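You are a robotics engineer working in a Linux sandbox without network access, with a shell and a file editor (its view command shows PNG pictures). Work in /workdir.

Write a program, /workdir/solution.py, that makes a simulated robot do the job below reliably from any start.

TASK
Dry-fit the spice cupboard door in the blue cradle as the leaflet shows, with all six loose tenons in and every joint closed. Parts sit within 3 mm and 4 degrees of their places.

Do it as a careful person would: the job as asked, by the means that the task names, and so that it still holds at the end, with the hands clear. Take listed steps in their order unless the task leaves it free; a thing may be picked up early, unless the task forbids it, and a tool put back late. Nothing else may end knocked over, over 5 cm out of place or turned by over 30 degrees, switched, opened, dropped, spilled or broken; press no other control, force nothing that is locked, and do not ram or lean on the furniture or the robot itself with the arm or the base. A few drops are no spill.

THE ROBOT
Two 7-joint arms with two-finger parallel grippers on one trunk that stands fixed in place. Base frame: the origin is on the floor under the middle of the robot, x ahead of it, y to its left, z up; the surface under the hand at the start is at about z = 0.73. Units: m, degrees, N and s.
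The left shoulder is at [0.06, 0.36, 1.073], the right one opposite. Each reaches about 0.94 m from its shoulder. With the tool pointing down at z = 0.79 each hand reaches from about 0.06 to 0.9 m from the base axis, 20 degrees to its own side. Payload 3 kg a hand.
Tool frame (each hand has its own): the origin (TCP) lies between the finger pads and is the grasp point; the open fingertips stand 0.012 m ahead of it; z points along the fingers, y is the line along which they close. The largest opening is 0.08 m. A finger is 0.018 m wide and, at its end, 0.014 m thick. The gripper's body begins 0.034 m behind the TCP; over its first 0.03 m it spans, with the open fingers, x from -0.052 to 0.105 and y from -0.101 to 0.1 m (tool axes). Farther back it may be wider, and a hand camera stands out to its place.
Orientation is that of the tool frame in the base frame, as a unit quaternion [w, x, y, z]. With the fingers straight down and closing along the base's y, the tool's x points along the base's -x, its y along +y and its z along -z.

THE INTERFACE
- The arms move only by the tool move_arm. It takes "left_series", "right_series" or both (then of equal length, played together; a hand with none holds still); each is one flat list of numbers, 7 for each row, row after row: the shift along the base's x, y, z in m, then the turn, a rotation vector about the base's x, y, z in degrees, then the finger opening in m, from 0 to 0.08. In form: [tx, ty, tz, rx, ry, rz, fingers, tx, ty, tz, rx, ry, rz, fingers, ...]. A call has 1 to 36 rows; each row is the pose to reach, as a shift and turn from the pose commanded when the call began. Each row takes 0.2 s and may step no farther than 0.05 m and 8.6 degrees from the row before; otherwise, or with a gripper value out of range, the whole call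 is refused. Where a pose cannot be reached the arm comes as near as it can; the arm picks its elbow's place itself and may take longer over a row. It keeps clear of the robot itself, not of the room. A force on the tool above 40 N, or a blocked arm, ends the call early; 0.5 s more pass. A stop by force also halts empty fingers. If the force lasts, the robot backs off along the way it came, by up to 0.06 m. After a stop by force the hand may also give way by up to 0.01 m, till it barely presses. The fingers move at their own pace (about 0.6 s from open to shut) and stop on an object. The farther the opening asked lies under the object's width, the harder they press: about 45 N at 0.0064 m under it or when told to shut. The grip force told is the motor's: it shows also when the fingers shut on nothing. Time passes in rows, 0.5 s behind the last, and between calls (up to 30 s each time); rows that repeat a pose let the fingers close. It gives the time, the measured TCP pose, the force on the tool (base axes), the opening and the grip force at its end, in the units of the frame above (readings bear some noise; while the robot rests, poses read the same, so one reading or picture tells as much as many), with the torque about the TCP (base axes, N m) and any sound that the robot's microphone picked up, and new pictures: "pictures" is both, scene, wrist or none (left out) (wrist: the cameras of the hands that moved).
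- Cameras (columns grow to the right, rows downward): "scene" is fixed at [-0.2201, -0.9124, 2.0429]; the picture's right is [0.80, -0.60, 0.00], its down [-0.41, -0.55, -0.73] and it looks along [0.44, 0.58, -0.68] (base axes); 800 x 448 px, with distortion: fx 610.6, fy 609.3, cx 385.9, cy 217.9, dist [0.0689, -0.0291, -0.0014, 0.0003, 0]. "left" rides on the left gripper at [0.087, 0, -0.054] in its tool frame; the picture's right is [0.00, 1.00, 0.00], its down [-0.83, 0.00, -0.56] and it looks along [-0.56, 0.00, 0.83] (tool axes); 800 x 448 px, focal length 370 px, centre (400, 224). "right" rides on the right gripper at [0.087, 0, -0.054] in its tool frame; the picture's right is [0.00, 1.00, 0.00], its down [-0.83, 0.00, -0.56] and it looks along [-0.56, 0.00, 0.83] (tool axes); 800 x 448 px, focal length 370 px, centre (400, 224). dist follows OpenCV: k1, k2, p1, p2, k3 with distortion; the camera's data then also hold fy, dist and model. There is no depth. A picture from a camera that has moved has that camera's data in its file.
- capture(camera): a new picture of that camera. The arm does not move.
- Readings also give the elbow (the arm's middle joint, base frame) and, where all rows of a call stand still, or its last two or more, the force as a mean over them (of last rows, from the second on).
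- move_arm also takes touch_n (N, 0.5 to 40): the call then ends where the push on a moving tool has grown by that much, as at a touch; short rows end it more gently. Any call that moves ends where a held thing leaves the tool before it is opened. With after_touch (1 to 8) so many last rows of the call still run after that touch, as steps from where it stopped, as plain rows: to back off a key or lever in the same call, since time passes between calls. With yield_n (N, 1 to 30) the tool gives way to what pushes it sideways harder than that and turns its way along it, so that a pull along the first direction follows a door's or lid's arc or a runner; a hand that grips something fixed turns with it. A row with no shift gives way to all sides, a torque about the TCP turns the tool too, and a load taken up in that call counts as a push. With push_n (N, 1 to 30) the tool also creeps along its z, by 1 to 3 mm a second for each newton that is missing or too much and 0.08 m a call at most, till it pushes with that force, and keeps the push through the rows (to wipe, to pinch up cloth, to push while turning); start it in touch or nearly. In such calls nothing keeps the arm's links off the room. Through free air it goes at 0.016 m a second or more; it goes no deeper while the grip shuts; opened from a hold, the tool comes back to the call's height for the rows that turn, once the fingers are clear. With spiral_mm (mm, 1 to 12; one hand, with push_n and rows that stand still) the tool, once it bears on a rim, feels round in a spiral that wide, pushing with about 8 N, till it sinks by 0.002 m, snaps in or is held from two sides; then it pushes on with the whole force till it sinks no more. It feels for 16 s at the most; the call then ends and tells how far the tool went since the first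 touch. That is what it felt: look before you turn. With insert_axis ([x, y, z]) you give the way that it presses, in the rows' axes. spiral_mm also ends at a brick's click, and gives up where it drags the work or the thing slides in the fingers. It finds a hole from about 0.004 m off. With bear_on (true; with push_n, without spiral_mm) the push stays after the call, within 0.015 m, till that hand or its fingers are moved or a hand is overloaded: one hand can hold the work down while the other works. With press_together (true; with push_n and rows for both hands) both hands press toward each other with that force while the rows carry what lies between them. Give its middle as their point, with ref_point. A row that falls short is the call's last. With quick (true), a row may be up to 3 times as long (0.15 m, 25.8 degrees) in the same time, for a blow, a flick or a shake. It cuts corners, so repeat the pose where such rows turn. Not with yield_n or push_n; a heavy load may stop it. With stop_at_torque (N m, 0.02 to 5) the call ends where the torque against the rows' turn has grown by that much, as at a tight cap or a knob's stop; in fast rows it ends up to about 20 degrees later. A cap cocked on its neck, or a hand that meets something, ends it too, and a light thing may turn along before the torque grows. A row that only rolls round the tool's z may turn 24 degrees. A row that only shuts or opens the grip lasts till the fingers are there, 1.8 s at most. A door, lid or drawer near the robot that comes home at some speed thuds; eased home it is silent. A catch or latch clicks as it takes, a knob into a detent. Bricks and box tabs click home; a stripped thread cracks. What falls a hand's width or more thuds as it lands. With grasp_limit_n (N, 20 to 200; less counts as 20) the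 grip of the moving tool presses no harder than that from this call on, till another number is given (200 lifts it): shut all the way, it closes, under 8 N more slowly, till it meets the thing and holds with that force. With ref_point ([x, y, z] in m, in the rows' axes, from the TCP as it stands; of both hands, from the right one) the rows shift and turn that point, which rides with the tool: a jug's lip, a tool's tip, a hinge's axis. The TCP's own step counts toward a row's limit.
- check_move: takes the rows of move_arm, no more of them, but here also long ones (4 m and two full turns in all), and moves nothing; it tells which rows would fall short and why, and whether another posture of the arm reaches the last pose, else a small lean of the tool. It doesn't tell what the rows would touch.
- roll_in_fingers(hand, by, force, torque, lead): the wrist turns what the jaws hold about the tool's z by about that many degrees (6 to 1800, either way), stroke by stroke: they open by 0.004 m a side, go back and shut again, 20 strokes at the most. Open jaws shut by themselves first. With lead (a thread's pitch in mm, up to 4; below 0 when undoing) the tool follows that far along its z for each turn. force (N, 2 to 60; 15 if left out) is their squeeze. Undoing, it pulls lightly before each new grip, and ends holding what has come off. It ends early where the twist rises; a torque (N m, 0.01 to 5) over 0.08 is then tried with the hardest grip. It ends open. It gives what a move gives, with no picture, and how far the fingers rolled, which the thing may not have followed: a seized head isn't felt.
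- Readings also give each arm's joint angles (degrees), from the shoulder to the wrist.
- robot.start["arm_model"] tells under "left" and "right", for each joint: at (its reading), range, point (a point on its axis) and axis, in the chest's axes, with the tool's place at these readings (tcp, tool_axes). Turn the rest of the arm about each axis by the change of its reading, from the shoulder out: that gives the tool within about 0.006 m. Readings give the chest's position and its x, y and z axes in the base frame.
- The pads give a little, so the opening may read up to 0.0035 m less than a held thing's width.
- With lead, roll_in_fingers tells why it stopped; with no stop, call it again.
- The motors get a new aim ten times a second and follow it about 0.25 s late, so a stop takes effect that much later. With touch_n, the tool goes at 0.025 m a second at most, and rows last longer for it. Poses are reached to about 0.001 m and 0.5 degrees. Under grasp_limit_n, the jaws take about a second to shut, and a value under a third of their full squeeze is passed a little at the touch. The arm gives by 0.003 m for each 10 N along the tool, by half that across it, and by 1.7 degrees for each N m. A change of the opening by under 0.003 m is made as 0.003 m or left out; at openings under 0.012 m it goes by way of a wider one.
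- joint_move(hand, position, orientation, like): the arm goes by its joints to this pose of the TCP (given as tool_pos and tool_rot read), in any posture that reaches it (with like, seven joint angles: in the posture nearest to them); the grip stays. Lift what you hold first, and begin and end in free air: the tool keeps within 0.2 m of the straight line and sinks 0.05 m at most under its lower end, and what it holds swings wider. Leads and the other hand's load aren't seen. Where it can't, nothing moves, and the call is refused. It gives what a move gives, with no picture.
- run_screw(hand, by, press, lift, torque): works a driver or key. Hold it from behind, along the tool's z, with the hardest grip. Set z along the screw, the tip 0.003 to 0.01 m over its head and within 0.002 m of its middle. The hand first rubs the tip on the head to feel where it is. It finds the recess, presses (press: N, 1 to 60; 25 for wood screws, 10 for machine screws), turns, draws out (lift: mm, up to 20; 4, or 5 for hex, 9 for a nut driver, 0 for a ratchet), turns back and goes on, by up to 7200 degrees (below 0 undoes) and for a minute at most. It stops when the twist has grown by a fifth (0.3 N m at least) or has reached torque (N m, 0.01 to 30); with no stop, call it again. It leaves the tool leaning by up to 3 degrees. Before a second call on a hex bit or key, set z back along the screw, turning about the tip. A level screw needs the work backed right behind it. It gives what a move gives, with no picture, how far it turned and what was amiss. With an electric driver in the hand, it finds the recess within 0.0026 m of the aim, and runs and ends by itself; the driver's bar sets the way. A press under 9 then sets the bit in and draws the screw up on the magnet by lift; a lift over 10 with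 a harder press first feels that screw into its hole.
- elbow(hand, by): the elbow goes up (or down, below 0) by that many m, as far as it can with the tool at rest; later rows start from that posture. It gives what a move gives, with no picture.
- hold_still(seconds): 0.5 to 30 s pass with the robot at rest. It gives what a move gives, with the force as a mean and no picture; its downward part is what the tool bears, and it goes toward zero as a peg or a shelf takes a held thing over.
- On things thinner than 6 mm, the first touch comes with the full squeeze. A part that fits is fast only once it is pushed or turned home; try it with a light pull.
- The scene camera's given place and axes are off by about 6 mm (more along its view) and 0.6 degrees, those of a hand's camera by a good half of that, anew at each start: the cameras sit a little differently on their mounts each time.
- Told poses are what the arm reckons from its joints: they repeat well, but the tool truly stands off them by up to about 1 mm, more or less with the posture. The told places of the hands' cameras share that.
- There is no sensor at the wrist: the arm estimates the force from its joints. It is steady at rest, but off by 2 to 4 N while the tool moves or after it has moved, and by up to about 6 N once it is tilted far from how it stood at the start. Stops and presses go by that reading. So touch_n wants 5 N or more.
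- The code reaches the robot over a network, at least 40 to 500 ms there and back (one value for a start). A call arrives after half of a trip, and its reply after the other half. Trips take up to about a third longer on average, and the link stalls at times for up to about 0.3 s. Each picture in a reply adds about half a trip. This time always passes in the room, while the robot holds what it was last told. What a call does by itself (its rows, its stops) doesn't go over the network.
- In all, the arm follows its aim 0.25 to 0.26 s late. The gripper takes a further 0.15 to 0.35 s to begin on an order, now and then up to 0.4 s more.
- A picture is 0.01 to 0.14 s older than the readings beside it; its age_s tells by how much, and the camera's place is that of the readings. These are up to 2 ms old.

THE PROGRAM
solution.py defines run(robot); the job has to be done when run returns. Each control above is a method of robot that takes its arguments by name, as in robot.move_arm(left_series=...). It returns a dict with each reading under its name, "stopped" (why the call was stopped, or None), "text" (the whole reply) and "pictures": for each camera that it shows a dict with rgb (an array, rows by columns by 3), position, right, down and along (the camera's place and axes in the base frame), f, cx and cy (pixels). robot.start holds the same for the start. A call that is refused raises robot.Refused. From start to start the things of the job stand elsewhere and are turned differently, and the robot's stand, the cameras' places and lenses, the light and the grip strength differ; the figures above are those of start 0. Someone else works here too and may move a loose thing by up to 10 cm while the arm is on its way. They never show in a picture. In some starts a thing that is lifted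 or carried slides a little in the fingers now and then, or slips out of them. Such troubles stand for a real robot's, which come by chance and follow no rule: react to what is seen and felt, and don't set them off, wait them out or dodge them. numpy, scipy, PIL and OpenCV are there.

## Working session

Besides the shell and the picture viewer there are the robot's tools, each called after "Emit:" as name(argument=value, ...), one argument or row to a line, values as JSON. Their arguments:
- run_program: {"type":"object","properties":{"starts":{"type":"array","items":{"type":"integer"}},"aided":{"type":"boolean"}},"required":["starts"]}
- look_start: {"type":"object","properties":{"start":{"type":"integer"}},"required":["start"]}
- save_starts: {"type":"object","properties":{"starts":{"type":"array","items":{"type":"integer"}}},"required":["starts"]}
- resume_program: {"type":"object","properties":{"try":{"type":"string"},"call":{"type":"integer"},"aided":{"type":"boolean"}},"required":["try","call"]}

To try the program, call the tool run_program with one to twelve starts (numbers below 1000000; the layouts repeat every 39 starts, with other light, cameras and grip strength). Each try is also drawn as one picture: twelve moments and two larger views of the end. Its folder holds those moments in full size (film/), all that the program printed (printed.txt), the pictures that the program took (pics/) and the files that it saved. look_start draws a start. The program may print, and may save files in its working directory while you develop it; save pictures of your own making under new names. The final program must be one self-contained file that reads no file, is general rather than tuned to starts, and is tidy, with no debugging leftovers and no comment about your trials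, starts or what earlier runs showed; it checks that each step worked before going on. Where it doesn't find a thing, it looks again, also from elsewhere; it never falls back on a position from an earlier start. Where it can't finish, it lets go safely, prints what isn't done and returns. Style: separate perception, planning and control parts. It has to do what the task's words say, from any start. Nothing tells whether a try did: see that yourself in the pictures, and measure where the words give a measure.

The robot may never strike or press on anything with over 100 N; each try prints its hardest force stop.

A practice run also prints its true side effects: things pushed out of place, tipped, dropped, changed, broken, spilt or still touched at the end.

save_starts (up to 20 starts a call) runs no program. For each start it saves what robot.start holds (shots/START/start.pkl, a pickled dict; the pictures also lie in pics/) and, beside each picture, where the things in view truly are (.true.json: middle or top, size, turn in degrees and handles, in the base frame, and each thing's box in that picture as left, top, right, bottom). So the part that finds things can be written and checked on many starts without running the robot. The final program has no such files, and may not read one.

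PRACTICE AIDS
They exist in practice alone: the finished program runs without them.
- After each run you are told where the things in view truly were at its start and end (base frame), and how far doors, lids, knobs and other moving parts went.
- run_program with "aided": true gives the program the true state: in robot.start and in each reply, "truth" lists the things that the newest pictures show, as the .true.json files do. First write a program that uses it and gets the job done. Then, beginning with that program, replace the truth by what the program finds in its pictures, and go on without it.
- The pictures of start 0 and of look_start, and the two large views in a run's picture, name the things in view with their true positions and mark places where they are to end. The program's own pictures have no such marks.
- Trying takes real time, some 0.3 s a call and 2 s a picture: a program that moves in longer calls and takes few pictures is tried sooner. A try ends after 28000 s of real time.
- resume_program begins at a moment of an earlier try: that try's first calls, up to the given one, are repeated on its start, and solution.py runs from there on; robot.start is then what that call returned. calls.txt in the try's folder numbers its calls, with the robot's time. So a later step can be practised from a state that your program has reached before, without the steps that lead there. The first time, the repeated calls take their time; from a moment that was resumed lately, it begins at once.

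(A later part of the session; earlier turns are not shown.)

```bash
cd /workdir && cat src/e_plan.py
```

```text
# =============================================================================
# Planning
# =============================================================================

HANDS = {"left": 1, "right": -1}
OTHER = {"left": "right", "right": "left"}
HOVER = 0.025
FULLY_OPEN = 0.08
CAMERA_MOUNT, CAMERA_SLANT = np.array([0.087, 0, -0.054]), 34
DOWN = np.diag([-1.0, 1.0, -1.0])


def tool_pose(position, yaw=0.0, pitch=0.0, roll=0.0):
    """A tool pose; with all angles zero the fingers point down and close along y."""
    return Pose(position, turn(Z, yaw) @ turn(Y, pitch) @ turn(X, roll) @ DOWN)


def looking_at(target, distance, azimuth, slant, gaze=CAMERA_SLANT):
    """The tool pose from which the hand camera sees a target, toward `azimuth` and `slant` off the vertical.

    The camera's own axis is `gaze` off the vertical.
    """
    tool = tool_pose((0, 0, 0), azimuth, CAMERA_SLANT - gaze)
    eye = target - distance * (turn(Z, azimuth) @ turn(Y, -slant) @ -Z)
    return tool.shifted(eye - tool(CAMERA_MOUNT))


def parking_pose(hand):
    """Where a hand waits while the other works, in the base frame."""
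    return tool_pose((0.34, 0.5 * HANDS[hand], 1.12), -45 * HANDS[hand])


class Reach:
    """A simple model of how far one arm can stretch and twist, in the base frame."""

    def __init__(self, start, hand):
        model = start["arm_model"][hand]
        points, tcp = np.array(model["point"]), np.array(model["tcp"])
        self.hand, self.side = hand, HANDS[hand]
        self.shoulder = points[0] + start["chest position"]
        self.upper_arm = np.linalg.norm(points[3] - points[0])
        self.forearm = np.linalg.norm(points[4] - points[3])
        self.hand_length = abs((tcp - points[4]) @ model["axis"][6])
        self.wrist_offset = np.linalg.norm(np.cross(tcp - points[4], model["axis"][6]))
        self.twist_middle, self.twist_span = np.mean(model["range"][6]), np.ptp(model["range"][6]) / 2

    def strain(self, positions, axes):
        """A cost for each of several tool poses; infinite for those out of reach."""
        x, z = axes[..., 0], axes[..., 2]
        hub = positions - self.hand_length * z - self.shoulder
        forearm = hub
        for _ in range(2):
            outward = unit(forearm - (forearm * z).sum(-1, keepdims=True) * z)
            wrist = hub - self.wrist_offset * outward
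            span, ahead = np.linalg.norm(wrist, axis=-1, keepdims=True), unit(wrist)
            along = (self.upper_arm ** 2 - self.forearm ** 2 + span ** 2) / (2 * span)
            rise = np.sqrt(np.maximum(self.upper_arm ** 2 - along ** 2, 0))
            forearm = wrist - along * ahead - rise * unit(Z - ahead[..., 2:] * ahead)
        spare = self.upper_arm + self.forearm - span[..., 0]
        twist = self.side * np.arctan2((np.cross(outward, x) * z).sum(-1), -(outward * x).sum(-1)) / DEG
        twist_spare = self.twist_span - np.abs((twist - self.twist_middle + 180) % 360 - 180)
        other = parking_pose(OTHER[self.hand]).t
        possible = ((spare > 0.014) & (span[..., 0] > 0.24) & (twist_spare > 15)
                    & ((unit(forearm) * z).sum(-1) < np.cos(27 * DEG))
                    & (np.linalg.norm((hub + self.shoulder - other)[..., :2], axis=-1) > 0.28))
        return np.where(possible, np.maximum(0.05 - spare, 0) * 60 + np.maximum(60 - twist_spare, 0) / 30, np.inf)

    def angles(self, pose):
        """Yaw, pitch and roll of a tool pose, the yaw wound as the last joint has it."""
        yaw, pitch, roll = Rotation.from_matrix(pose.R @ DOWN).as_euler("ZYX", degrees=True)
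        dx, dy, _ = pose.t - self.hand_length * pose.R[:, 2] - self.shoulder
        middle = np.arctan2(dy, dx) / DEG + self.side * self.twist_middle
        return np.array([(yaw - middle + 180) % 360 - 180 + middle, pitch, roll])

    def line(self, start, end, fractions):
        """Tool poses at these fractions of the way from one pose to another."""
        a, b = self.angles(start), self.angles(end)
        return [tool_pose(start.t + (end.t - start.t) * s, *(a + (b - a) * s)) for s in fractions]


def hand_boxes(closed, opened):
    """The hand with a margin around it, its fingers anywhere between two openings."""
    hand = Shape().solid((-24, 24), (-106, 106), (-54, -29)).solid((-35, 35), (-106, 106), (-110, -48))
    hand.solid((64, 114), (-18, 18), (-110, -49)).solid((-60, 64), (-22, 22), (-110, -47))
    hand.solid((-55, 55), (-55, 55), (-170, -100)).solid((-110, 110), (-110, 110), (-290, -160))
    inner, outer = closed / MM / 2 + 1, opened / MM / 2
    for side in (-1, 1):
        hand.solid((-10, 10), (side * inner, side * (outer + 17)), (-10, 13))
        hand.solid((-13, 13), (side * inner, side * (outer + 31)), (-34, -8))
    return hand.boxes


TABLE = Shape().solid((-600, 600), (-800, 800), (-50, -BOARD_THICKNESS))
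SCREWDRIVERS = Shape().solid((165, 240), (-380, -160), (-10, 225))
ROAMING = 0.1
"""How far someone may have moved a part that stands free."""


def obstacles(scene, parts, roaming=0.0):
    widening = np.array([[-1, -1, 0], [1, 1, 0]]) * roaming
    return Boxes(*[(Pose(), shape.boxes) for shape in (TABLE, SCREWDRIVERS, SHAPES["kit"])],
                 (scene.leaflet.pose, scene.leaflet.shape.boxes),
                 *[(part.pose, bounds(part.kind) + widening * (part.play is STANDING)) for part in parts])


class Grasp:
    """A way to hold a part: `pose` is the tool's in the part's frame, and `top` the face that it comes from.

    With an `approach` of its own the hand comes in askew, to keep off something beside
    the part, and tips the part on its edge as the fingers shut.
    """

    def __init__(self, kind, pose, top, cost, approach=None):
        closing = np.abs(pose.R[:, 1]) > 0.5
        self.kind, self.pose, self.top, self.cost, self.approach = kind, pose, top, cost, approach or pose
        self.width = SIZES[kind][closing][0]
        self.release = self.width + 0.012
        self.openings = self.width + np.array((0.03,) if approach else (0.022, 0.014, 0.008))
        self.play = spread(np.where(closing, 0.4, np.where(top, 0.5, 0.8)), np.where(closing, 1, 0.3))

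    def hand(self, part_pose, opening):
        return Boxes((part_pose @ self.pose, hand_boxes(self.width, opening)))

    @property
    def fits(self):
        """Whether only the pads touch the part."""
        return self.hand(Pose(), self.width).clearance(Boxes((Pose(), bounds(self.kind)))) > 0

    def opening_at(self, part_pose, around):
        """The widest opening with which the hand has room at a part, or None."""
        return next((opening for opening in self.openings
                     if Boxes((part_pose @ self.approach, hand_boxes(self.width, opening))).clearance(around) > 0), None)

    def turned(self, half_turn):
        return Grasp(self.kind, half_turn @ self.pose, half_turn(self.top), self.cost)

    def held(self, before):
        """The part's pose in the tool frame once the fingers, in shutting, have centred and squared it."""
        if self.approach is not self.pose:
            return self.pose.inv
        off = before @ self.pose
        return Pose(off.t * (1, 0, 1), rotation(rotvec_of(off.R) * Y)) @ self.pose.inv


def pinch(kind, top, closing, tilt, shift, depth):
    """The tool's pose, in a part's frame, with the fingertips reaching so deep under its `top` face."""
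    along = turn(closing, tilt) @ -top
    fingertip = (12 * np.cos(tilt * DEG) + 9 * abs(np.sin(tilt * DEG))) * MM
    return Pose(shift + top * (SIZES[kind] / 2 + fingertip - depth), np.array([np.cross(closing, along), closing, along]).T)


def top_grasps(kind):
    """The ways to hold a part near its top end: by its faces and, for a rail, also by its edges."""
    offsets = (0, -25, 25) if kind == "panel" else (0, -20, 20, -40, 40) if "stile" in kind else (0,)
    leans = (0, -10, 10) if "stile" in kind else (0,)
    closings = (Y, -Y, -X, X) if kind in RAILS else (Y, -Y)
    for closing, tilt, offset, lean in itertools.product(closings, range(-30, 31, 10), offsets, leans):
        pose = pinch(kind, Z, closing, tilt, X * offset * MM, GRIP_DEPTHS[kind])
        edge = Pose(SIZES[kind] / 2 * (0, -np.sign(lean), -1))
        cost = (tilt / 15) ** 2 + abs(offset) / 15 + 6 * abs(closing[0]) + abs(lean) / 2
        yield Grasp(kind, pose, Z, cost, edge @ Pose(R=turn(X, lean)) @ edge.inv @ pose if lean else None)


def low_grasps(part):
    """The ways to hold a part by a side that is up as it lies."""
    size, up, faces = SIZES[part.kind], part.pose.R[2], (*np.eye(3), *-np.eye(3))
    for top, closing in itertools.permutations(faces, 2):
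        along = np.cross(closing, top)
        height, width, length = np.abs([top, closing, along]) @ size
        if top @ up > 0.55 and top @ closing == 0 and width < 0.06:
            for tilt, offset, share in itertools.product(range(-40, 41, 10), (0, -1, 1, -2, 2), (1, 0.88, 0.7, 0.5)):
                depth = share * min(height - 1.2 * MM, GRIP_DEPTHS[part.kind])
                if depth > 4.5 * MM:
                    pose = pinch(part.kind, top, closing, tilt, along * offset * min(length, 0.2) / 8, depth)
                    yield Grasp(part.kind, pose, top, (tilt / 20) ** 2 + abs(offset) / 2 + 8 * (1 - share))


GRASPS = {kind: [grasp for grasp in top_grasps(kind) if grasp.fits] for kind in SIZES}


def side_by_side(held, taken):
    """Whether one hand can come to a part that the other holds, and that other hand then leave it."""
    def hand(grasp, opening, back):
        return Boxes((grasp.pose @ Pose(-Z * back), hand_boxes(grasp.width, opening)[np.r_[:5, 6:10]]))

    return held.pose.R[:, 2] @ taken.pose.R[:, 2] < 0.5 and all(
        hand(held, held.release, leaving).clearance(hand(taken, taken.openings[1], coming)) > MM
        for leaving, coming in ((0, 0), (0, 0.02), (0.02, 0), (0, 0.05), (0.05, 0)))


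def touching(spot, attitude):
    """The tool pose in which the lowest part of the shut fingertips rests on a spot."""
    corner = np.clip(-attitude[2, 0] / 0.1, -1, 1)
    return Pose(spot - attitude @ (9 * corner, 0, 12) * MM, attitude)


def search_pattern(count):
    """Level offsets that start at none and spread outward evenly."""
    return [turn(Z, 137.5 * rank + 40 * count) @ X * 0.6 * MM * np.sqrt(rank) for rank in range(count)]


class Seat:
    """Where a part belongs.

    `depth` is how far above its place it meets its guides, `force` how hard it may be pressed,
    and `probe` how far past their rim it is aimed to feel whether it goes in.
    """

    def __init__(self, name, kind, pose, depth=0.0, guides=(), force=8.0, probe=0.0065):
        self.name, self.kind, self.pose = name, kind, pose
        self.depth, self.guides, self.force, self.probe = depth, guides, force, probe
        self.part, self.failed_pressings = None, 0

    def takes(self, part):
        """Whether a part stands in this seat's guides, though maybe not home."""
        rise = part.pose.t[2] - self.pose.t[2]
        return (part.kind == self.kind and rise < min(self.depth - 0.004, 0.02)
                and mismatch(part.pose, self.pose.shifted(Z * rise), self.kind, SYMMETRIES[self.kind]) < 0.004)

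    def guiding_parts(self):
        """The parts that this one goes into, and those that they stand in."""
        return [part for guide in self.guides for part in (guide.part, *guide.guiding_parts())]

    def aim(self):
        """The seat's pose, shifted and turned to suit its guides as they stand."""
        if not self.guides:
            return self.pose
        meant, actual = [], []
        for guide in self.guides:
            nearest = np.clip(guide.pose.inv(self.pose.t + Z), *bounds(guide.kind)[0])
            meant.append(guide.pose(nearest))
            actual.append(guide.part.pose(nearest))
        meant, shifts = np.array(meant), np.array(actual) - meant
        slope = np.polyfit(meant[:, 1], shifts[:, 0], 1)[0] if len(meant) > 1 else 0
        return Pose(self.pose.t + shifts.mean(0) * (1, 1, 0), turn(Z, -slope / DEG) @ self.pose.R)


def leaflet_steps():
    """The seats of the door, step by step as the leaflet has them."""
    sides = ("left", "middle", "right")
    bottom = Seat("bottom stile", "bottom stile", standing("bottom stile", 0, 0, 12), 0.024)
    lower = [Seat(f"lower {side} tenon", "tenon", standing("tenon", 0, y, 36), 0.021, [bottom], 32)
             for side, y in zip(sides, JOINTS)]
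    rails = [Seat(f"{side} rail", kind, standing(kind, 0, y, 57, yaw), 0.019, [bottom], 20)
             for side, y, kind, yaw in zip(sides, JOINTS, ("end rail", "twin rail", "end rail"), (-90, 90, 90))]
    panels = [Seat(f"{side} panel", "panel", standing("panel", 0, y / 2, 49), 0.133, pair)
              for side, y, pair in zip(sides[::2], JOINTS[::2], (rails[:2], rails[1:]))]
    upper = [Seat(f"upper {side} tenon", "tenon", standing("tenon", 0, y, 161), 0.021, [rail], 32)
             for side, y, rail in zip(sides, JOINTS, rails)]
    top = Seat("top stile", "top stile", standing("top stile", 0, 0, 182), 0.019, upper, 28, 0.011)
    return [[bottom], lower, rails, panels, upper, [top]]


class Transfer:
    """One hand takes a part to a seat; `flip` turns a symmetric part end for end on the way.

    With an `onward` transfer, the seat is the place in the air at which the other hand takes over.
    """

    def __init__(self, part, seat, hand, grasp, flip, opening, cost=0.0, onward=None):
        self.part, self.seat, self.hand, self.grasp = part, seat, hand, grasp
        self.flip, self.opening, self.cost, self.onward = flip, opening, cost, onward


def first(things):
    return next(filter(None, things), None)


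def cheapest(choices):
    return sorted((choice for choice in choices if choice[0] < np.inf), key=lambda choice: choice[0])


class Planner:
    """Chooses transfers and ways that are in reach and touch nothing; the more `setbacks`, the more varied."""

    def __init__(self, scene, reaches, calibrations):
        self.scene, self.reaches, self.calibrations = scene, reaches, calibrations
        self.setbacks, self.dice = 0, np.random.default_rng(0)

    def strain(self, hand, poses, rise=0.0):
        """The arm's strain at kit poses, or as far above them, whichever is worse."""
        kit = self.calibrations[hand].kit
        positions = kit(np.reshape([pose.t for pose in poses], (-1, 3)))
        axes = kit.R @ np.reshape([pose.R for pose in poses], (-1, 3, 3))
        strains = np.maximum(*[self.reaches[hand].strain(positions + Z * lift, axes) for lift in (0, rise)])
        return strains + self.dice.random(len(poses)) * self.setbacks

    def around(self, *without, roaming=0.0):
        """The obstacles, but for these parts."""
        return obstacles(self.scene, [part for part in self.scene.parts if part not in without and not part.holder], roaming)

    def takings(self, part, hand, grasps):
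        """The cost of taking a part with each of these grasps."""
        return dict(zip(grasps, self.strain(hand, [part.pose @ grasp.approach for grasp in grasps], 0.06)))

    def deliveries(self, seat, hand, grasps):
        """The cost, grasp and flip of each way in which a hand reaches a seat from above."""
        pairs = [(grasp, flip) for grasp in grasps for flip in SYMMETRIES[seat.kind]
                 if seat.pose.R[2] @ flip(grasp.top) > 0.5]
        strains = self.strain(hand, [seat.pose @ flip @ grasp.pose for grasp, flip in pairs], seat.depth + HOVER)
        return [(strain + grasp.cost, grasp, flip) for strain, (grasp, flip) in zip(strains, pairs)]

    def direct(self, part, seat, without=(), grasps=None):
        """The cheapest single transfer of a part to a seat, or None."""
        grasps, around, choices = grasps or GRASPS[part.kind], self.around(part, *without), []
        for hand in HANDS:
            costs = self.takings(part, hand, grasps)
            choices += [(cost + costs[grasp], hand, grasp, flip) for cost, grasp, flip in self.deliveries(seat, hand, grasps)]
        for cost, hand, grasp, flip in cheapest(choices):
            opening = grasp.opening_at(part.pose, around)
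            if opening and grasp.hand(seat.pose @ flip, grasp.release).clearance(around) > 0:
                return Transfer(part, seat, hand, grasp, flip, opening, cost)
        return None

    # ---- places to put things aside ----

    def free_spots(self, part, near, loose, top=Z):
        """Places on the board where a part can rest out of the way with that face up, nearest first."""
        around, attitude = self.around(part), np.roll(np.eye(3), 2 - np.argmax(np.abs(top)), axis=0)
        attitude = attitude if top.sum() > 0 else turn(X, 180) @ attitude
        half = np.abs(attitude) @ SIZES[part.kind] / 2
        margin = np.array([20, 20, -1] if top[2] else [35, 35, -1]) * MM
        work = np.array([other.pose.t[:2] for other in loose if other is not part]
                        + [(0, joint * MM) for joint in JOINTS])
        spots = np.array(list(itertools.product(range(-220, 101, 20), range(-420, 421, 30), [0]))) * MM
        for spot in spots[np.argsort(np.linalg.norm((spots - near)[:, :2], axis=1))]:
            if part.kind == "tenon" or np.linalg.norm(work - spot[:2], axis=1).min() > 0.1:
                for yaw in (90, -90, 0, 180)[::1 if part.kind == "end rail" or not top[2] else 2]:
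                    place = upright(*spot + Z * half, yaw)
                    if Boxes((place, np.array([[-half - margin, half + margin]]))).clearance(around) > 0:
                        yield Seat("a free spot", part.kind, place @ Pose(R=attitude))

    def resting_places(self, part, grasp, loose):
        """Where a part that is held with a grasp can be set down: in an empty rack, or else on the board."""
        others = [other for other in self.scene.parts if other is not part]
        for kind, pose in RACK_PLACES:
            if kind == part.kind and has_room(Body(kind, pose), others):
                yield Seat("its rack", kind, pose, RACK_DEPTHS[kind])
        if part.kind != "panel":
            yield from itertools.islice(self.free_spots(part, part.place.t, loose, grasp.top), 150)

    def setting_down(self, transfer, loose):
        """A transfer that gets rid of the part which is held in another, or None."""
        part, hand, grasp, around = transfer.part, transfer.hand, transfer.grasp, self.around()
        return first(Transfer(part, seat, hand, grasp, flip, transfer.opening)
                     for seat in self.resting_places(part, grasp, loose)
                     for _, _, flip in cheapest(self.deliveries(seat, hand, [grasp]))
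                     if grasp.hand(seat.pose @ flip, grasp.release).clearance(around) > 0)

    def detour(self, part, spots, helps, grasps=None):
        """A transfer of a part to one of the spots after which `helps()` is true, or None."""
        home = part.pose
        for spot in spots:
            part.pose = spot.pose
            helpful = helps()
            part.pose = home
            transfer = helpful and self.direct(part, spot, grasps=grasps)
            if transfer:
                return transfer
        return None

    # ---- what to do next ----

    def next_transfer(self, seats, loose):
        """The next thing to do for these empty seats: fill one, or make that possible.

        Parts that have fallen come first, then the rail that is most in the way, then the first seat.
        """
        pairs = [(part, seat) for seat in seats for part in loose if part.kind == seat.kind]
        if seats[0].kind in RAILS and pairs:
            nearest = min((part for part, _ in pairs), key=lambda part: np.abs(part.pose.t[:2] / (1, 2.5)).max())
            foremost = [(part, seat) for part, seat in pairs if part is nearest]
        else:
            foremost = [(part, seat) for part, seat in pairs if seat is seats[0]]
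        fallen = [(part, seat) for part, seat in pairs if part.play is LYING]
        for pairs in (fallen, foremost, pairs):
            transfers = list(filter(None, (self.direct(*pair) for pair in pairs)))
            if transfers:
                return min(transfers, key=lambda transfer: transfer.cost)
            for part, seat in pairs:
                transfer = self.clear_way(part, seat, loose) or self.bring_nearer(part, seat, seats, loose)
                if transfer:
                    return transfer
            for part in dict.fromkeys(part for part, _ in pairs if part.play is LYING):
                transfer = self.righting(part, seats, loose) or self.lay_open(part, seats, loose)
                if transfer:
                    return transfer
        return None

    def clear_way(self, part, seat, loose):
        """A transfer that takes away a rail which stands in the hand's way, or None."""
        rails = [rail for rail in loose if rail.kind in RAILS and rail is not part]
        for count in (1, 2, 3):
            for rail, *rest in itertools.combinations(rails, count):
                if self.direct(part, seat, (rail, *rest)):
                    spots = itertools.islice(self.free_spots(rail, rail.pose.t + (-0.15, 0.15, 0), loose), 150)
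                    transfer = self.detour(rail, spots, lambda: self.direct(part, seat, rest))
                    if transfer:
                        return transfer
        return None

    def bring_nearer(self, part, seat, seats, loose):
        """A transfer that stands a part where it can be taken anew for its seat, or None."""
        def easy():
            onward = self.direct(part, seat)
            return onward and onward.cost < 5 + 2 * self.setbacks

        if part.pose.lean > 60:
            return None
        if part.kind == "panel":
            spots = [Seat("the other opening", "panel", other.pose, other.depth, other.guides)
                     for other in seats if other is not seat]
        else:
            spots = self.free_spots(part, np.array([-0.19, (part.pose.t[1] + seat.pose.t[1]) / 2, 0]), loose)
        return self.detour(part, itertools.islice(spots, 150), easy)

    # ---- parts that have fallen over ----

    def lifts(self, part):
        """The cost, hand, grasp and opening of each way to lift a part as it lies."""
        grasps, around = list(low_grasps(part)), self.around(part)
        costs = {hand: self.takings(part, hand, grasps) for hand in HANDS}
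        openings = {grasp: grasp.opening_at(part.pose, around) for grasp in grasps
                    if min(costs[hand][grasp] for hand in HANDS) < np.inf and grasp.fits}
        return cheapest((costs[hand][grasp] + grasp.cost + (grasp.openings[0] - opening) / 0.005, hand, grasp, opening)
                        for hand in HANDS for grasp, opening in openings.items() if opening)

    def righting(self, part, seats, loose):
        """A transfer in which one hand lifts a part as it lies and the other takes it over by its top, or None."""
        around, lifts, takes = self.around(part), self.lifts(part), {hand: [] for hand in HANDS}
        grasps = [grasp for grasp in GRASPS[part.kind] if grasp.approach is grasp.pose]
        goals = [seat for seat in seats if seat.kind == part.kind]
        asides = list(itertools.islice(self.resting_places(part, grasps[0], loose), 6))
        for hand, seat in itertools.product(HANDS, goals + asides if lifts else []):
            for cost, grasp, flip in cheapest(self.deliveries(seat, hand, grasps))[:8]:
                if grasp.hand(seat.pose @ flip, grasp.release).clearance(around) > 0:
                    takes[hand] += [(cost + 6 * (seat in asides), seat, grasp.turned(half_turn), flip @ half_turn)
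                                    for half_turn in SYMMETRIES[part.kind]]
        choices = cheapest((lift[0] + take[0], lift[1:], take[1:]) for lift in lifts[:150] for take in takes[OTHER[lift[1]]])
        tried = set()
        for cost, (giver, held, opening), (seat, taken, flip) in choices:
            pair = (giver, held, taken.pose.t.round(4).tobytes(), taken.pose.R.round(3).tobytes())
            if pair not in tried and len(tried) < 3000:
                tried.add(pair)
                meeting = side_by_side(held, taken) and self.meeting(part.kind, giver, held, taken)
                if meeting:
                    onward = Transfer(part, seat, OTHER[giver], taken, flip, taken.openings[1])
                    return Transfer(part, Seat("the other hand", part.kind, meeting), giver, held, Pose(), opening, cost, onward)
        return None

    def meeting(self, kind, giver, held, taken):
        """A pose for a part, low over the board, at which both hands can hold it with these grasps; or None."""
        a, b = held.pose.R[:, 2], taken.pose.R[:, 2]
        across = unit(b - a) * HANDS[giver]
        ahead = unit(np.cross(a + b + 0.01 * held.pose.R[:, 0], across))
        attitude = np.array([ahead, across, np.cross(ahead, across)])
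        middle = self.calibrations[giver].kit.inv((0.5, 0, 0))[1]
        choices = list(itertools.product((-0.15, -0.21, -0.27), (0.17, 0.24, 0.33), (0, -20, 20, 90, -90, 180)))
        poses = [Pose((x, middle, z), turn(Y, swing) @ attitude) for x, z, swing in choices]
        costs = np.array(choices)[:, :2] @ (-15, 10)
        for hand, grasp in ((giver, held), (OTHER[giver], taken)):
            tools = [pose @ grasp.pose for pose in poses]
            costs += self.strain(hand, tools) + [(180 - tool.lean) / 8 + 6 * max(-tool.R[0, 2], 0) for tool in tools]
            costs[[tool.lean < 80 for tool in tools]] = np.inf
        around = self.around(roaming=0.03)
        return first(pose for _, pose in cheapest(zip(costs, poses))
                     if min(boxes.clearance(around) for boxes in (held.hand(pose, FULLY_OPEN), taken.hand(pose, FULLY_OPEN),
                                                                  Boxes((pose, bounds(kind))))) > 0.02)

    def lay_open(self, part, seats, loose):
        """A transfer that lays a part where there is room to take it for the other hand, or None."""
        grasps = list(dict.fromkeys(grasp for _, _, grasp, _ in self.lifts(part)))[:40]
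        if not grasps:
            return None
        spots = (spot for spot in itertools.islice(self.free_spots(part, part.pose.t, loose, grasps[0].top), 150)
                 if self.direct(part, spot, grasps=grasps))
        return self.detour(part, itertools.islice(spots, 0, 24, 4), lambda: self.righting(part, seats, loose), grasps)

    # ---- poses for pressing and looking, and the ways between ----

    def pressing(self, spot):
        """The hand and the tool's attitude with which to press on a spot in the open."""
        attitudes = [tool_pose(spot, yaw, pitch) for yaw in range(0, 360, 45) for pitch in (0, -10, 10, -20, 20)]
        costs = {(hand, i): strain + (180 - pose.lean) / 5 for hand in HANDS
                 for i, (pose, strain) in enumerate(zip(attitudes, self.strain(hand, attitudes, 0.05)))}
        hand, i = min(costs, key=costs.get)
        return hand, attitudes[i].R

    def watching(self, hand, spot, worker):
        """A pose from which a hand sees the door's face at a spot, well away from the `worker` tool there."""
        choices = list(itertools.product((0.36, 0.40, 0.44, 0.48), (35, 45, 55, 65)))
        poses = [looking_at(spot, distance, -HANDS[hand] * azimuth, 64, 60) for distance, azimuth in choices]
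        working = Boxes(*[(worker.shifted(Z * drop), hand_boxes(0, 0.04)) for drop in (0, -0.08, -0.16)])
        room = np.array([Boxes((pose, hand_boxes(0, FULLY_OPEN))).clearance(working) for pose in poses])
        ahead = self.calibrations[hand].kit([pose.t for pose in poses])[:, 0]
        costs = self.strain(hand, poses) + np.array(choices) @ (12, 0.05)
        return poses[np.argmin(costs + 200 * np.maximum(0.08 - room, 0) + 200 * np.maximum(0.33 - ahead, 0))]

    def viewpoints(self, hand, spot):
        """Poses from which a hand sees a spot from all around, each as near as is safe, in the order of its last joint."""
        around, poses = self.around(roaming=0.03), []
        for azimuth in range(0, 360, 45):
            trials = [looking_at(spot, distance, azimuth, slant) for distance in (0.29, 0.35, 0.41) for slant in (25, 12)]
            poses.append(first(pose for pose, strain in zip(trials, self.strain(hand, trials)) if strain < np.inf
                               and Boxes((pose, hand_boxes(0, FULLY_OPEN))).clearance(around) > 0.03))
        return sorted(filter(None, poses), key=lambda pose: self.reaches[hand].angles(self.calibrations[hand].kit @ pose)[0])

    def way(self, hand, start, goal, opening, load=None):
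        """Waypoints from one kit pose to another: up, across at the lowest clear height, and down."""
        around, carried = self.around(roaming=ROAMING), [(Pose(), hand_boxes(0, opening))]
        if load:
            carried.append((load.pose.shifted(Z * GRIP_DEPTHS[load.kind] / 3), bounds(load.kind)))
        kit = self.calibrations[hand].kit
        height = max(start.t[2], goal.t[2])
        while True:
            ends = [pose.shifted(Z * (height - pose.t[2])) for pose in (start, goal)]
            poses = [kit.inv @ pose for pose in self.reaches[hand].line(kit @ ends[0], kit @ ends[1], np.linspace(0, 1, 25))]
            room = min(Boxes(*[(pose @ place, boxes) for place, boxes in carried]).clearance(around) for pose in poses)
            if room > 0.018 or height > 0.42:
                return [*ends, goal]
            height += 0.015
```

```bash
cd /workdir && cat src/a_geometry.py src/b_kit.py src/f_arm.py
```

```text
"""Dry-fit the spice cupboard door in the blue cradle, in the order of the leaflet.

The file has four parts: geometry (shapes of the kit), perception (fitting those
shapes to the hand cameras' pictures), planning (grasps, reach, clearance) and
control (arm moves and the job itself).

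Poses of things are kept in the kit frame: origin on the board under the middle
of the cradle, x away from the robot, y along the cradle to the left, z up.
Lengths are in m, angles in degrees unless a name says otherwise.
"""
import itertools

import cv2
import numpy as np
from scipy.spatial import cKDTree
from scipy.spatial.transform import Rotation

# =============================================================================
# Geometry
# =============================================================================

MM = 0.001
DEG = np.pi / 180
X, Y, Z = np.eye(3)


def rotation(rotvec):
    return Rotation.from_rotvec(np.array(rotvec, float)).as_matrix()


def rotvec_of(matrix):
    return Rotation.from_matrix(matrix).as_rotvec()


def turn(axis, degrees):
    return rotation(axis * degrees * DEG)


def unit(v):
    return v / np.maximum(np.linalg.norm(v, axis=-1, keepdims=True), 1e-12)


class Pose:
    """A rigid transform; `a @ b` chains two of them and `a(points)` maps points."""

    def __init__(self, t=(0, 0, 0), R=None):
        self.t = np.array(t, float)
        self.R = np.eye(3) if R is None else np.array(R, float)

    def __matmul__(self, other):
        return Pose(self.R @ other.t + self.t, self.R @ other.R)

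    def __call__(self, points):
        return np.asarray(points) @ self.R.T + self.t

    @property
    def inv(self):
        return Pose(-self.R.T @ self.t, self.R.T)

    @property
    def yaw(self):
        return np.arctan2(self.R[1, 0], self.R[0, 0]) / DEG

    @property
    def lean(self):
        """Angle between this pose's z axis and the vertical."""
        return np.arccos(np.clip(self.R[2, 2], -1, 1)) / DEG

    def shifted(self, by):
        return Pose(self.t + by, self.R)

    def nudged(self, step):
        """Moved by a shift and a turn (radians), both in its own axes."""
        return self @ Pose(step[:3], rotation(step[3:]))

    def step_to(self, other):
        rel = self.inv @ other
        return np.r_[rel.t, rotvec_of(rel.R)]


def upright(x, y, z, yaw=0.0):
    return Pose((x, y, z), turn(Z, yaw))


class Shape:
    """Straight edges (to match pictures) and solid boxes (for hiding and clearance).

    An edge holds its two ends, the normals of the two faces that meet there and
    its rounding radius. The builders take millimetres.
    """

    def __init__(self):
        self.edges = np.zeros((0, 4, 3))
        self.radii = np.zeros(0)
        self.boxes = np.zeros((0, 2, 3))

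    @property
    def vagueness(self):
        """How far from its place each edge may appear: rounded ones, and feet in their own shadow, the most."""
        foot = (np.abs(self.edges[:, :2, 2]).max(1) < 1.5 * MM) & (self.edges[:, 2:, 2].min(1) < -0.9)
        return 0.04 * MM + 0.12 * self.radii + 0.5 * MM * foot

    def edge(self, a, b, n1, n2, radius=0.0):
        row = [np.array(a) * MM, np.array(b) * MM, n1, n2]
        self.edges = np.concatenate([self.edges, [row]])
        self.radii = np.append(self.radii, radius * MM)

    def solid(self, xs, ys, zs):
        box = np.sort(np.array([xs, ys, zs], float), axis=1).T * MM
        self.boxes = np.concatenate([self.boxes, [box]])
        return self

    def prism(self, outline, axis, span, radius=0.0):
        """Edges of an outline, given in the two axes that follow `axis`, drawn out along it."""
        w, u, v = np.roll(np.eye(3), -axis, axis=0)
        corners = np.array([a * u + b * v for a, b in outline])
        following = np.roll(corners, -1, axis=0)
        sense = np.sign(np.cross(corners, following).sum(axis=0) @ w)
        normals = unit(np.cross(following - corners, w)) * sense
        low, high = sorted(span)
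        for i, (a, b) in enumerate(zip(corners, following)):
            self.edge(a + low * w, b + low * w, normals[i], -w, radius)
            self.edge(a + high * w, b + high * w, normals[i], w, radius)
            if np.cross(normals[i - 1], normals[i]) @ w * sense > 0:
                self.edge(a + low * w, a + high * w, normals[i - 1], normals[i], radius)
        return self

    def block(self, xs, ys, zs, radius=0.0):
        (x0, x1), (y0, y1), span = [(min(s) + radius, max(s) - radius) for s in (xs, ys, zs)]
        self.prism([(x0, y0), (x1, y0), (x1, y1), (x0, y1)], 2, span, radius)
        return self.solid(*[(min(s) + radius / 2, max(s) - radius / 2) for s in (xs, ys, zs)])

    def line(self, a, b, z):
        """An edge drawn on a level face: the top face if z is above zero, else the bottom."""
        up = Z * np.sign(z)
        self.edge((*a, z), (*b, z), up, up)

    def mouth(self, x, y, size_x, size_y, z):
        """The rim of a rectangular pocket."""
        corners = [(x + i * size_x / 2, y + j * size_y / 2) for i, j in ((-1, -1), (1, -1), (1, 1), (-1, 1))]
        for a, b in zip(corners, corners[1:] + corners[:1]):
            self.line(a, b, z)
        return self


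class Boxes:
    """A set of turned boxes, made from pairs of a pose and the boxes that stand at it."""

    def __init__(self, *groups):
        self.centres = np.concatenate([pose(boxes.mean(1)) for pose, boxes in groups])
        self.axes = np.concatenate([np.tile(pose.R.T, (len(boxes), 1, 1)) for pose, boxes in groups])
        self.halves = np.concatenate([(boxes[:, 1] - boxes[:, 0]) / 2 for _, boxes in groups])

    def clearance(self, other):
        """A lower bound of the distance to another set; negative if the two overlap."""
        mine, theirs = np.broadcast_arrays(self.axes[:, None], other.axes[None])
        crossed = np.cross(mine[:, :, :, None], theirs[:, :, None]).reshape(*mine.shape[:2], 9, 3)
        tests = np.concatenate([mine, theirs, unit(crossed + 1e-9)], axis=2).swapaxes(-1, -2)
        apart = np.abs((self.centres[:, None] - other.centres)[:, :, None] @ tests)
        extent = self.halves[:, None, None] @ np.abs(mine @ tests) + other.halves[:, None] @ np.abs(theirs @ tests)
        return (apart - extent).max(-1).min()


SIZES = {kind: np.array(size) * MM for kind, size in {
    "bottom stile": (330, 20, 45), "top stile": (330, 20, 45),
    "end rail": (48, 20, 125), "twin rail": (48, 20, 125),
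    "tenon": (22, 8, 40), "panel": (104, 6, 138)}.items()}
RAILS = ("end rail", "twin rail")
GRIP_DEPTHS = {kind: 16.3 * MM if kind == "tenon" else 26 * MM for kind in SIZES}
JOINTS = (141, 0, -141)
MORTISE_LENGTH, MORTISE_WIDTH, GROOVE_WIDTH, GROOVE_DEPTH = 23, 8.5, 7, 8
BOARD_X, BOARD_Y, BOARD_THICKNESS = (-250, 130), (-460, 460), 9
TENON_POCKETS = list(itertools.product((-180, -125), (-245, -292, -339)))
PANEL_SLOTS = [(-10, -290), (50, -290)]
STILE_NOTCHES = {"bottom stile": -190, "top stile": -120}
RACK_FLOOR = 4
TABLE_HEIGHT = 0.73
LEAFLET_LEAN = Pose(R=turn(Y, 28))


def kit_shape():
    """The board with the cradle and the racks that are fixed on it."""
    kit = Shape().block((-50, 50), (-185, 185), (0, 12), 1)
    for end in (-1, 1):
        for side in (-1, 1):
            cheek = [(12, side * 10.7), (31, side * 10.7), (36, side * 13.4), (36, side * 24), (12, side * 32)]
            kit.prism(cheek, 1, (end * 80, end * 130)).solid((side * 10.7, side * 25), (end * 80, end * 130), (12, 33))
        stop = [(end * y, z) for y, z in ((166, 12), (166, 31), (170, 36), (182, 36), (182, 12))]
        kit.prism(stop, 0, (-20, 20)).solid((-20, 20), (end * 166, end * 182), (12, 33))
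        teeth = ((-215, -201), (-179, -131), (-109, -95))
        comb = [(z, x) for left, right in teeth for z, x in ((RACK_FLOOR, left), (18, left), (18, right), (RACK_FLOOR, right))]
        kit.prism([(0, -215), *comb[1:-1], (0, -95)], 1, (end * 98, end * 122))
        for xs, top in [((-215, -95), RACK_FLOOR)] + [(xs, 18) for xs in teeth]:
            kit.solid(xs, (end * 98, end * 122), (0, top))
    kit.block((-170, 10), (230, 310), (0, 32))
    for x in (-15, -80, -145):
        kit.mouth(x, 270, 22.4, 50.4, 32)
    kit.block((-28, 68), (-358, -222), (0, 28))
    for x, y in PANEL_SLOTS:
        kit.mouth(x, y, 8.4, 107, 28)
    kit.block((-200, -105), (-364, -220), (0, 19))
    for x, y in TENON_POCKETS:
        kit.mouth(x, y, 10.4, 24.4, 19)
    kit.mouth(np.mean(BOARD_X), 0, np.ptp(BOARD_X), np.ptp(BOARD_Y), 0.01)
    return kit.solid(BOARD_X, BOARD_Y, (-BOARD_THICKNESS, 0))


def stile_shape(groove_face):
    """A stile with its groove and mortises on top (1) or underneath (-1)."""
    top, floor = 22.5 * groove_face, (22.5 - GROOVE_DEPTH) * groove_face
    long, wide, groove = MORTISE_LENGTH / 2, MORTISE_WIDTH / 2, GROOVE_WIDTH / 2
    stile = Shape().prism([(-165, -10), (165, -10), (165, 10), (-165, 10)], 2, (-22.5, 22.5))
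    stile.solid((-165, 165), (-10, 10), (-top, floor))
    for side in (-1, 1):
        stile.solid((-165, 165), (side * groove, side * 10), (floor, top))
        stile.solid((side * (JOINTS[0] + long), side * 165), (-10, 10), (floor, top))
        stile.line((side * (JOINTS[0] + long), -wide), (side * (JOINTS[0] + long), wide), top)
        for joint in JOINTS:
            stile.line((joint - long, side * wide), (joint + long, side * wide), top)
        for x in (long, JOINTS[0] - long):
            stile.line((side * x, -groove), (side * x, groove), floor)
        for end in (-1, 1):
            stile.line((end * long, side * groove), (end * (JOINTS[0] - long), side * groove), top)
    return stile


def rail_shape(grooved):
    """A rail with a mortise in each end and a groove in the edges listed (1 for +x, -1 for -x)."""
    rail, outline, groove, floor = Shape(), [], GROOVE_WIDTH / 2, 24 - GROOVE_DEPTH
    for side in (1, -1):
        notch = [(24, -groove), (floor, -groove), (floor, groove), (24, groove)] if side in grooved else []
        outline += [(side * x, side * y) for x, y in [(24, -10), *notch, (24, 10)]]
        rail.solid((-24, 24), (side * groove, side * 10), (-62.5, 62.5))
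        rail.mouth(0, 0, MORTISE_LENGTH, MORTISE_WIDTH, side * 62.5)
    rail.solid((-floor if -1 in grooved else -24, floor), (-10, 10), (-62.5, 62.5))
    return rail.prism(outline, 2, (-62.5, 62.5))


def fingertip_shape():
    """The lines that a hand camera sees on its own fully open fingers, in the tool frame."""
    lines = [((41.5, 8.1), (52, 8.1)), ((41, -6.9), (49, -6.9)), ((49.1, 8.1), (49.1, -6.9)), ((53.9, 4), (54, -8))]
    fingertips = Shape()
    for side, line in itertools.product((-1, 1), lines):
        fingertips.edge(*[(9.45, side * y, z) for y, z in line], X, X)
    return fingertips


SHAPES = {
    "kit": kit_shape(), "fingertips": fingertip_shape(),
    "leaflet": Shape().solid((0, 100), (-290, 290), (0, 305)), "label": Shape().solid((-246, -223), (317, 445), (0, 2)),
    "bottom stile": stile_shape(1), "top stile": stile_shape(-1),
    "end rail": rail_shape((1,)), "twin rail": rail_shape((1, -1)),
    "tenon": Shape().block((-11, 11), (-4, 4), (-20, 20), 2.2),
    "panel": Shape().block((-52, 52), (-3, 3), (-69, 69), 2)}
HALF_TURNS = [Pose(R=np.diag(signs)) for signs in ((1, 1, 1), (-1, -1, 1), (1, -1, -1), (-1, 1, -1))]
SYMMETRIES = {kind: HALF_TURNS[:2] if "stile" in kind else HALF_TURNS[::2] if kind == "end rail" else HALF_TURNS
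              for kind in SIZES}
"""The half turns that leave a part looking as it did."""


def bounds(kind):
    return np.array([[-SIZES[kind] / 2, SIZES[kind] / 2]])


def corners(kind):
    return np.array(list(itertools.product(*bounds(kind)[0].T)))


def mismatch(pose, other, kind, symmetries):
    """How far the corners of a part lie apart between two poses, but for these symmetries."""
    points = corners(kind)
    return min(np.linalg.norm((pose @ half_turn)(points) - other(points), axis=1).max() for half_turn in symmetries)


def standing(kind, x, y, floor, yaw=90.0):
    """The pose of a part that stands on a floor; millimetres."""
    return upright(x * MM, y * MM, floor * MM + SIZES[kind][2] / 2, yaw)


RACK_PLACES = ([("tenon", standing("tenon", x, y, RACK_FLOOR)) for x, y in TENON_POCKETS]
               + [("panel", standing("panel", x, y, RACK_FLOOR)) for x, y in PANEL_SLOTS]
               + [(kind, standing(kind, x, 0, RACK_FLOOR)) for kind, x in STILE_NOTCHES.items()])
RACK_DEPTHS = {"tenon": 15 * MM, "panel": 24 * MM, "bottom stile": 14 * MM, "top stile": 14 * MM}


# =============================================================================
# Control
# =============================================================================

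class Mishap(Exception):
    """Something went otherwise than planned; the step is looked at and tried anew."""


class Impasse(Exception):
    """The job can't be finished."""


SOFTEST, STIFFEST = 1260, 3300
"""Newtons per metre that the aim lies under a tool which bears on something; it depends on the arm's posture."""
SPLAY = 0.22
"""How far such a tool is driven away from the shoulder, for each length that it gives way upward."""


def eased(strides):
    """Fractions of a way that is so many full strides long, with short steps at both ends."""
    count = int(np.ceil(strides)) + (2 if strides > 0.4 else 0)
    ramp = np.minimum(np.arange(count), np.arange(count)[::-1]) if count else np.zeros(1)
    steps = np.minimum((ramp + 1) / 3, 1)
    return np.cumsum(steps) / steps.sum()


class Arm:
    """Moves one arm to poses in the kit frame.

    `aim` is the pose last commanded, in the base frame; `frame` maps kit poses to such poses.
    """

    def __init__(self, robot, hand):
        self.robot, self.hand = robot, hand
        self.reading = robot.start
        self.reach = Reach(robot.start, hand)
        self.calibration = Calibration(self.told.inv @ camera_pose(robot.start["pictures"][hand]))
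        self.aim, self.frame = self.told, self.calibration.kit
        self.opening = FULLY_OPEN
        self.parked = False

    @property
    def told(self):
        w, *xyz = self.reading[self.hand + "_tool_rot"]
        return Pose(self.reading[self.hand + "_tool_pos"], Rotation.from_quat([*xyz, w]).as_matrix())

    @property
    def tool(self):
        return self.frame.inv @ self.told

    @property
    def gap(self):
        return self.reading[self.hand + "_finger_gap"]

    @property
    def force(self):
        return np.array(self.reading[self.hand + "_contact_force"])

    def play(self, poses, **options):
        """Command a row for each of these base-frame poses."""
        self.parked = False
        for first in range(0, len(poses), 24):
            rows = poses[first:first + 24]
            series = [float(value) for pose in rows
                      for value in (*(pose.t - self.aim.t), *rotvec_of(pose.R @ self.aim.R.T) / DEG, self.opening)]
            self.reading = self.robot.move_arm(**{self.hand + "_series": series}, **options)
            self.aim = self.told if self.reading["stopped"] else rows[-1]
            if self.reading["stopped"]:
                raise Mishap(f"the {self.hand} arm was stopped: {self.reading['stopped']}")

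    def rows(self, goals, stride):
        """Rows that lead by way of these poses, easing in and out of each."""
        corners, rows = [self.aim] + [self.frame @ goal for goal in goals], []
        for start, end in zip(corners, corners[1:]):
            turned = np.abs(self.reach.angles(end) - self.reach.angles(start)).sum()
            strides = max(np.linalg.norm(end.t - start.t) / stride, turned / 7)
            if strides > 0.05 or end is corners[-1]:
                rows += self.reach.line(start, end, eased(strides))
        return rows

    def move(self, *goals, stride=0.02):
        """Go through free air by way of these poses, and make sure that the last is reached."""
        for _ in range(2):
            self.play(self.rows(goals, stride))
            error = self.aim.step_to(self.told)
            if np.all(np.abs(error) < spread(2, 1.5)):
                self.aim = self.aim.nudged(0.3 * error)
                return
            self.aim, goals = self.told, goals[-1:]
            if np.linalg.norm(self.force) > 9:
                raise Mishap(f"the {self.hand} hand has met something")
        raise Mishap(f"the {self.hand} hand doesn't get to its place")

    def push(self, pose, *levels, contact=-np.inf):
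        """Aim at these heights above a pose, one after the other, whether or not the tool can follow.

        `contact` is the height at which it is expected to bear on something. Returns the height at which it ends.
        """
        goal, rows = self.frame @ pose, []
        inward = unit((self.reach.shoulder - goal.t) * (1, 1, 0))
        at = (self.frame.inv @ self.aim).t[2] - pose.t[2]
        for level in levels:
            count = int(np.ceil(abs(level - at) / (0.005 if level < at else 0.012))) or 1
            rows += [goal.shifted(Z * height + inward * SPLAY * max(contact - height, 0))
                     for height in np.linspace(at, level, count + 1)[1:]]
            at = level
        self.play(rows)
        return self.tool.t[2] - pose.t[2]

    def bear_down(self, pose, force, enough=-0.004):
        """Lower the tool to a pose and on, till it presses with a force or is low enough; then ease off.

        Returns its height above the pose.
        """
        idle, level, height = self.force[2], -0.003, 0.001
        for _ in range(10):
            height = self.push(pose, level, contact=height)
            missing = force - max(self.force[2] - idle, (height - level) * SOFTEST)
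            if missing < 3 or height < enough:
                break
            level -= missing / STIFFEST
        self.push(pose, height - 0.5 * MM, contact=height)
        return height

    def grip(self, opening):
        self.opening = opening
        self.play([self.aim])

    def look(self):
        self.play([self.aim], pictures="wrist")
        return View(self.reading["pictures"][self.hand], self.hand, self.told, self.gap, self.calibration)

    def park(self):
        if not self.parked:
            self.frame = self.calibration.kit
            self.move(self.tool.shifted(Z * max(0.3 - self.tool.t[2], 0)),
                      self.frame.inv @ parking_pose(self.hand), stride=0.048)
            self.parked = True
```

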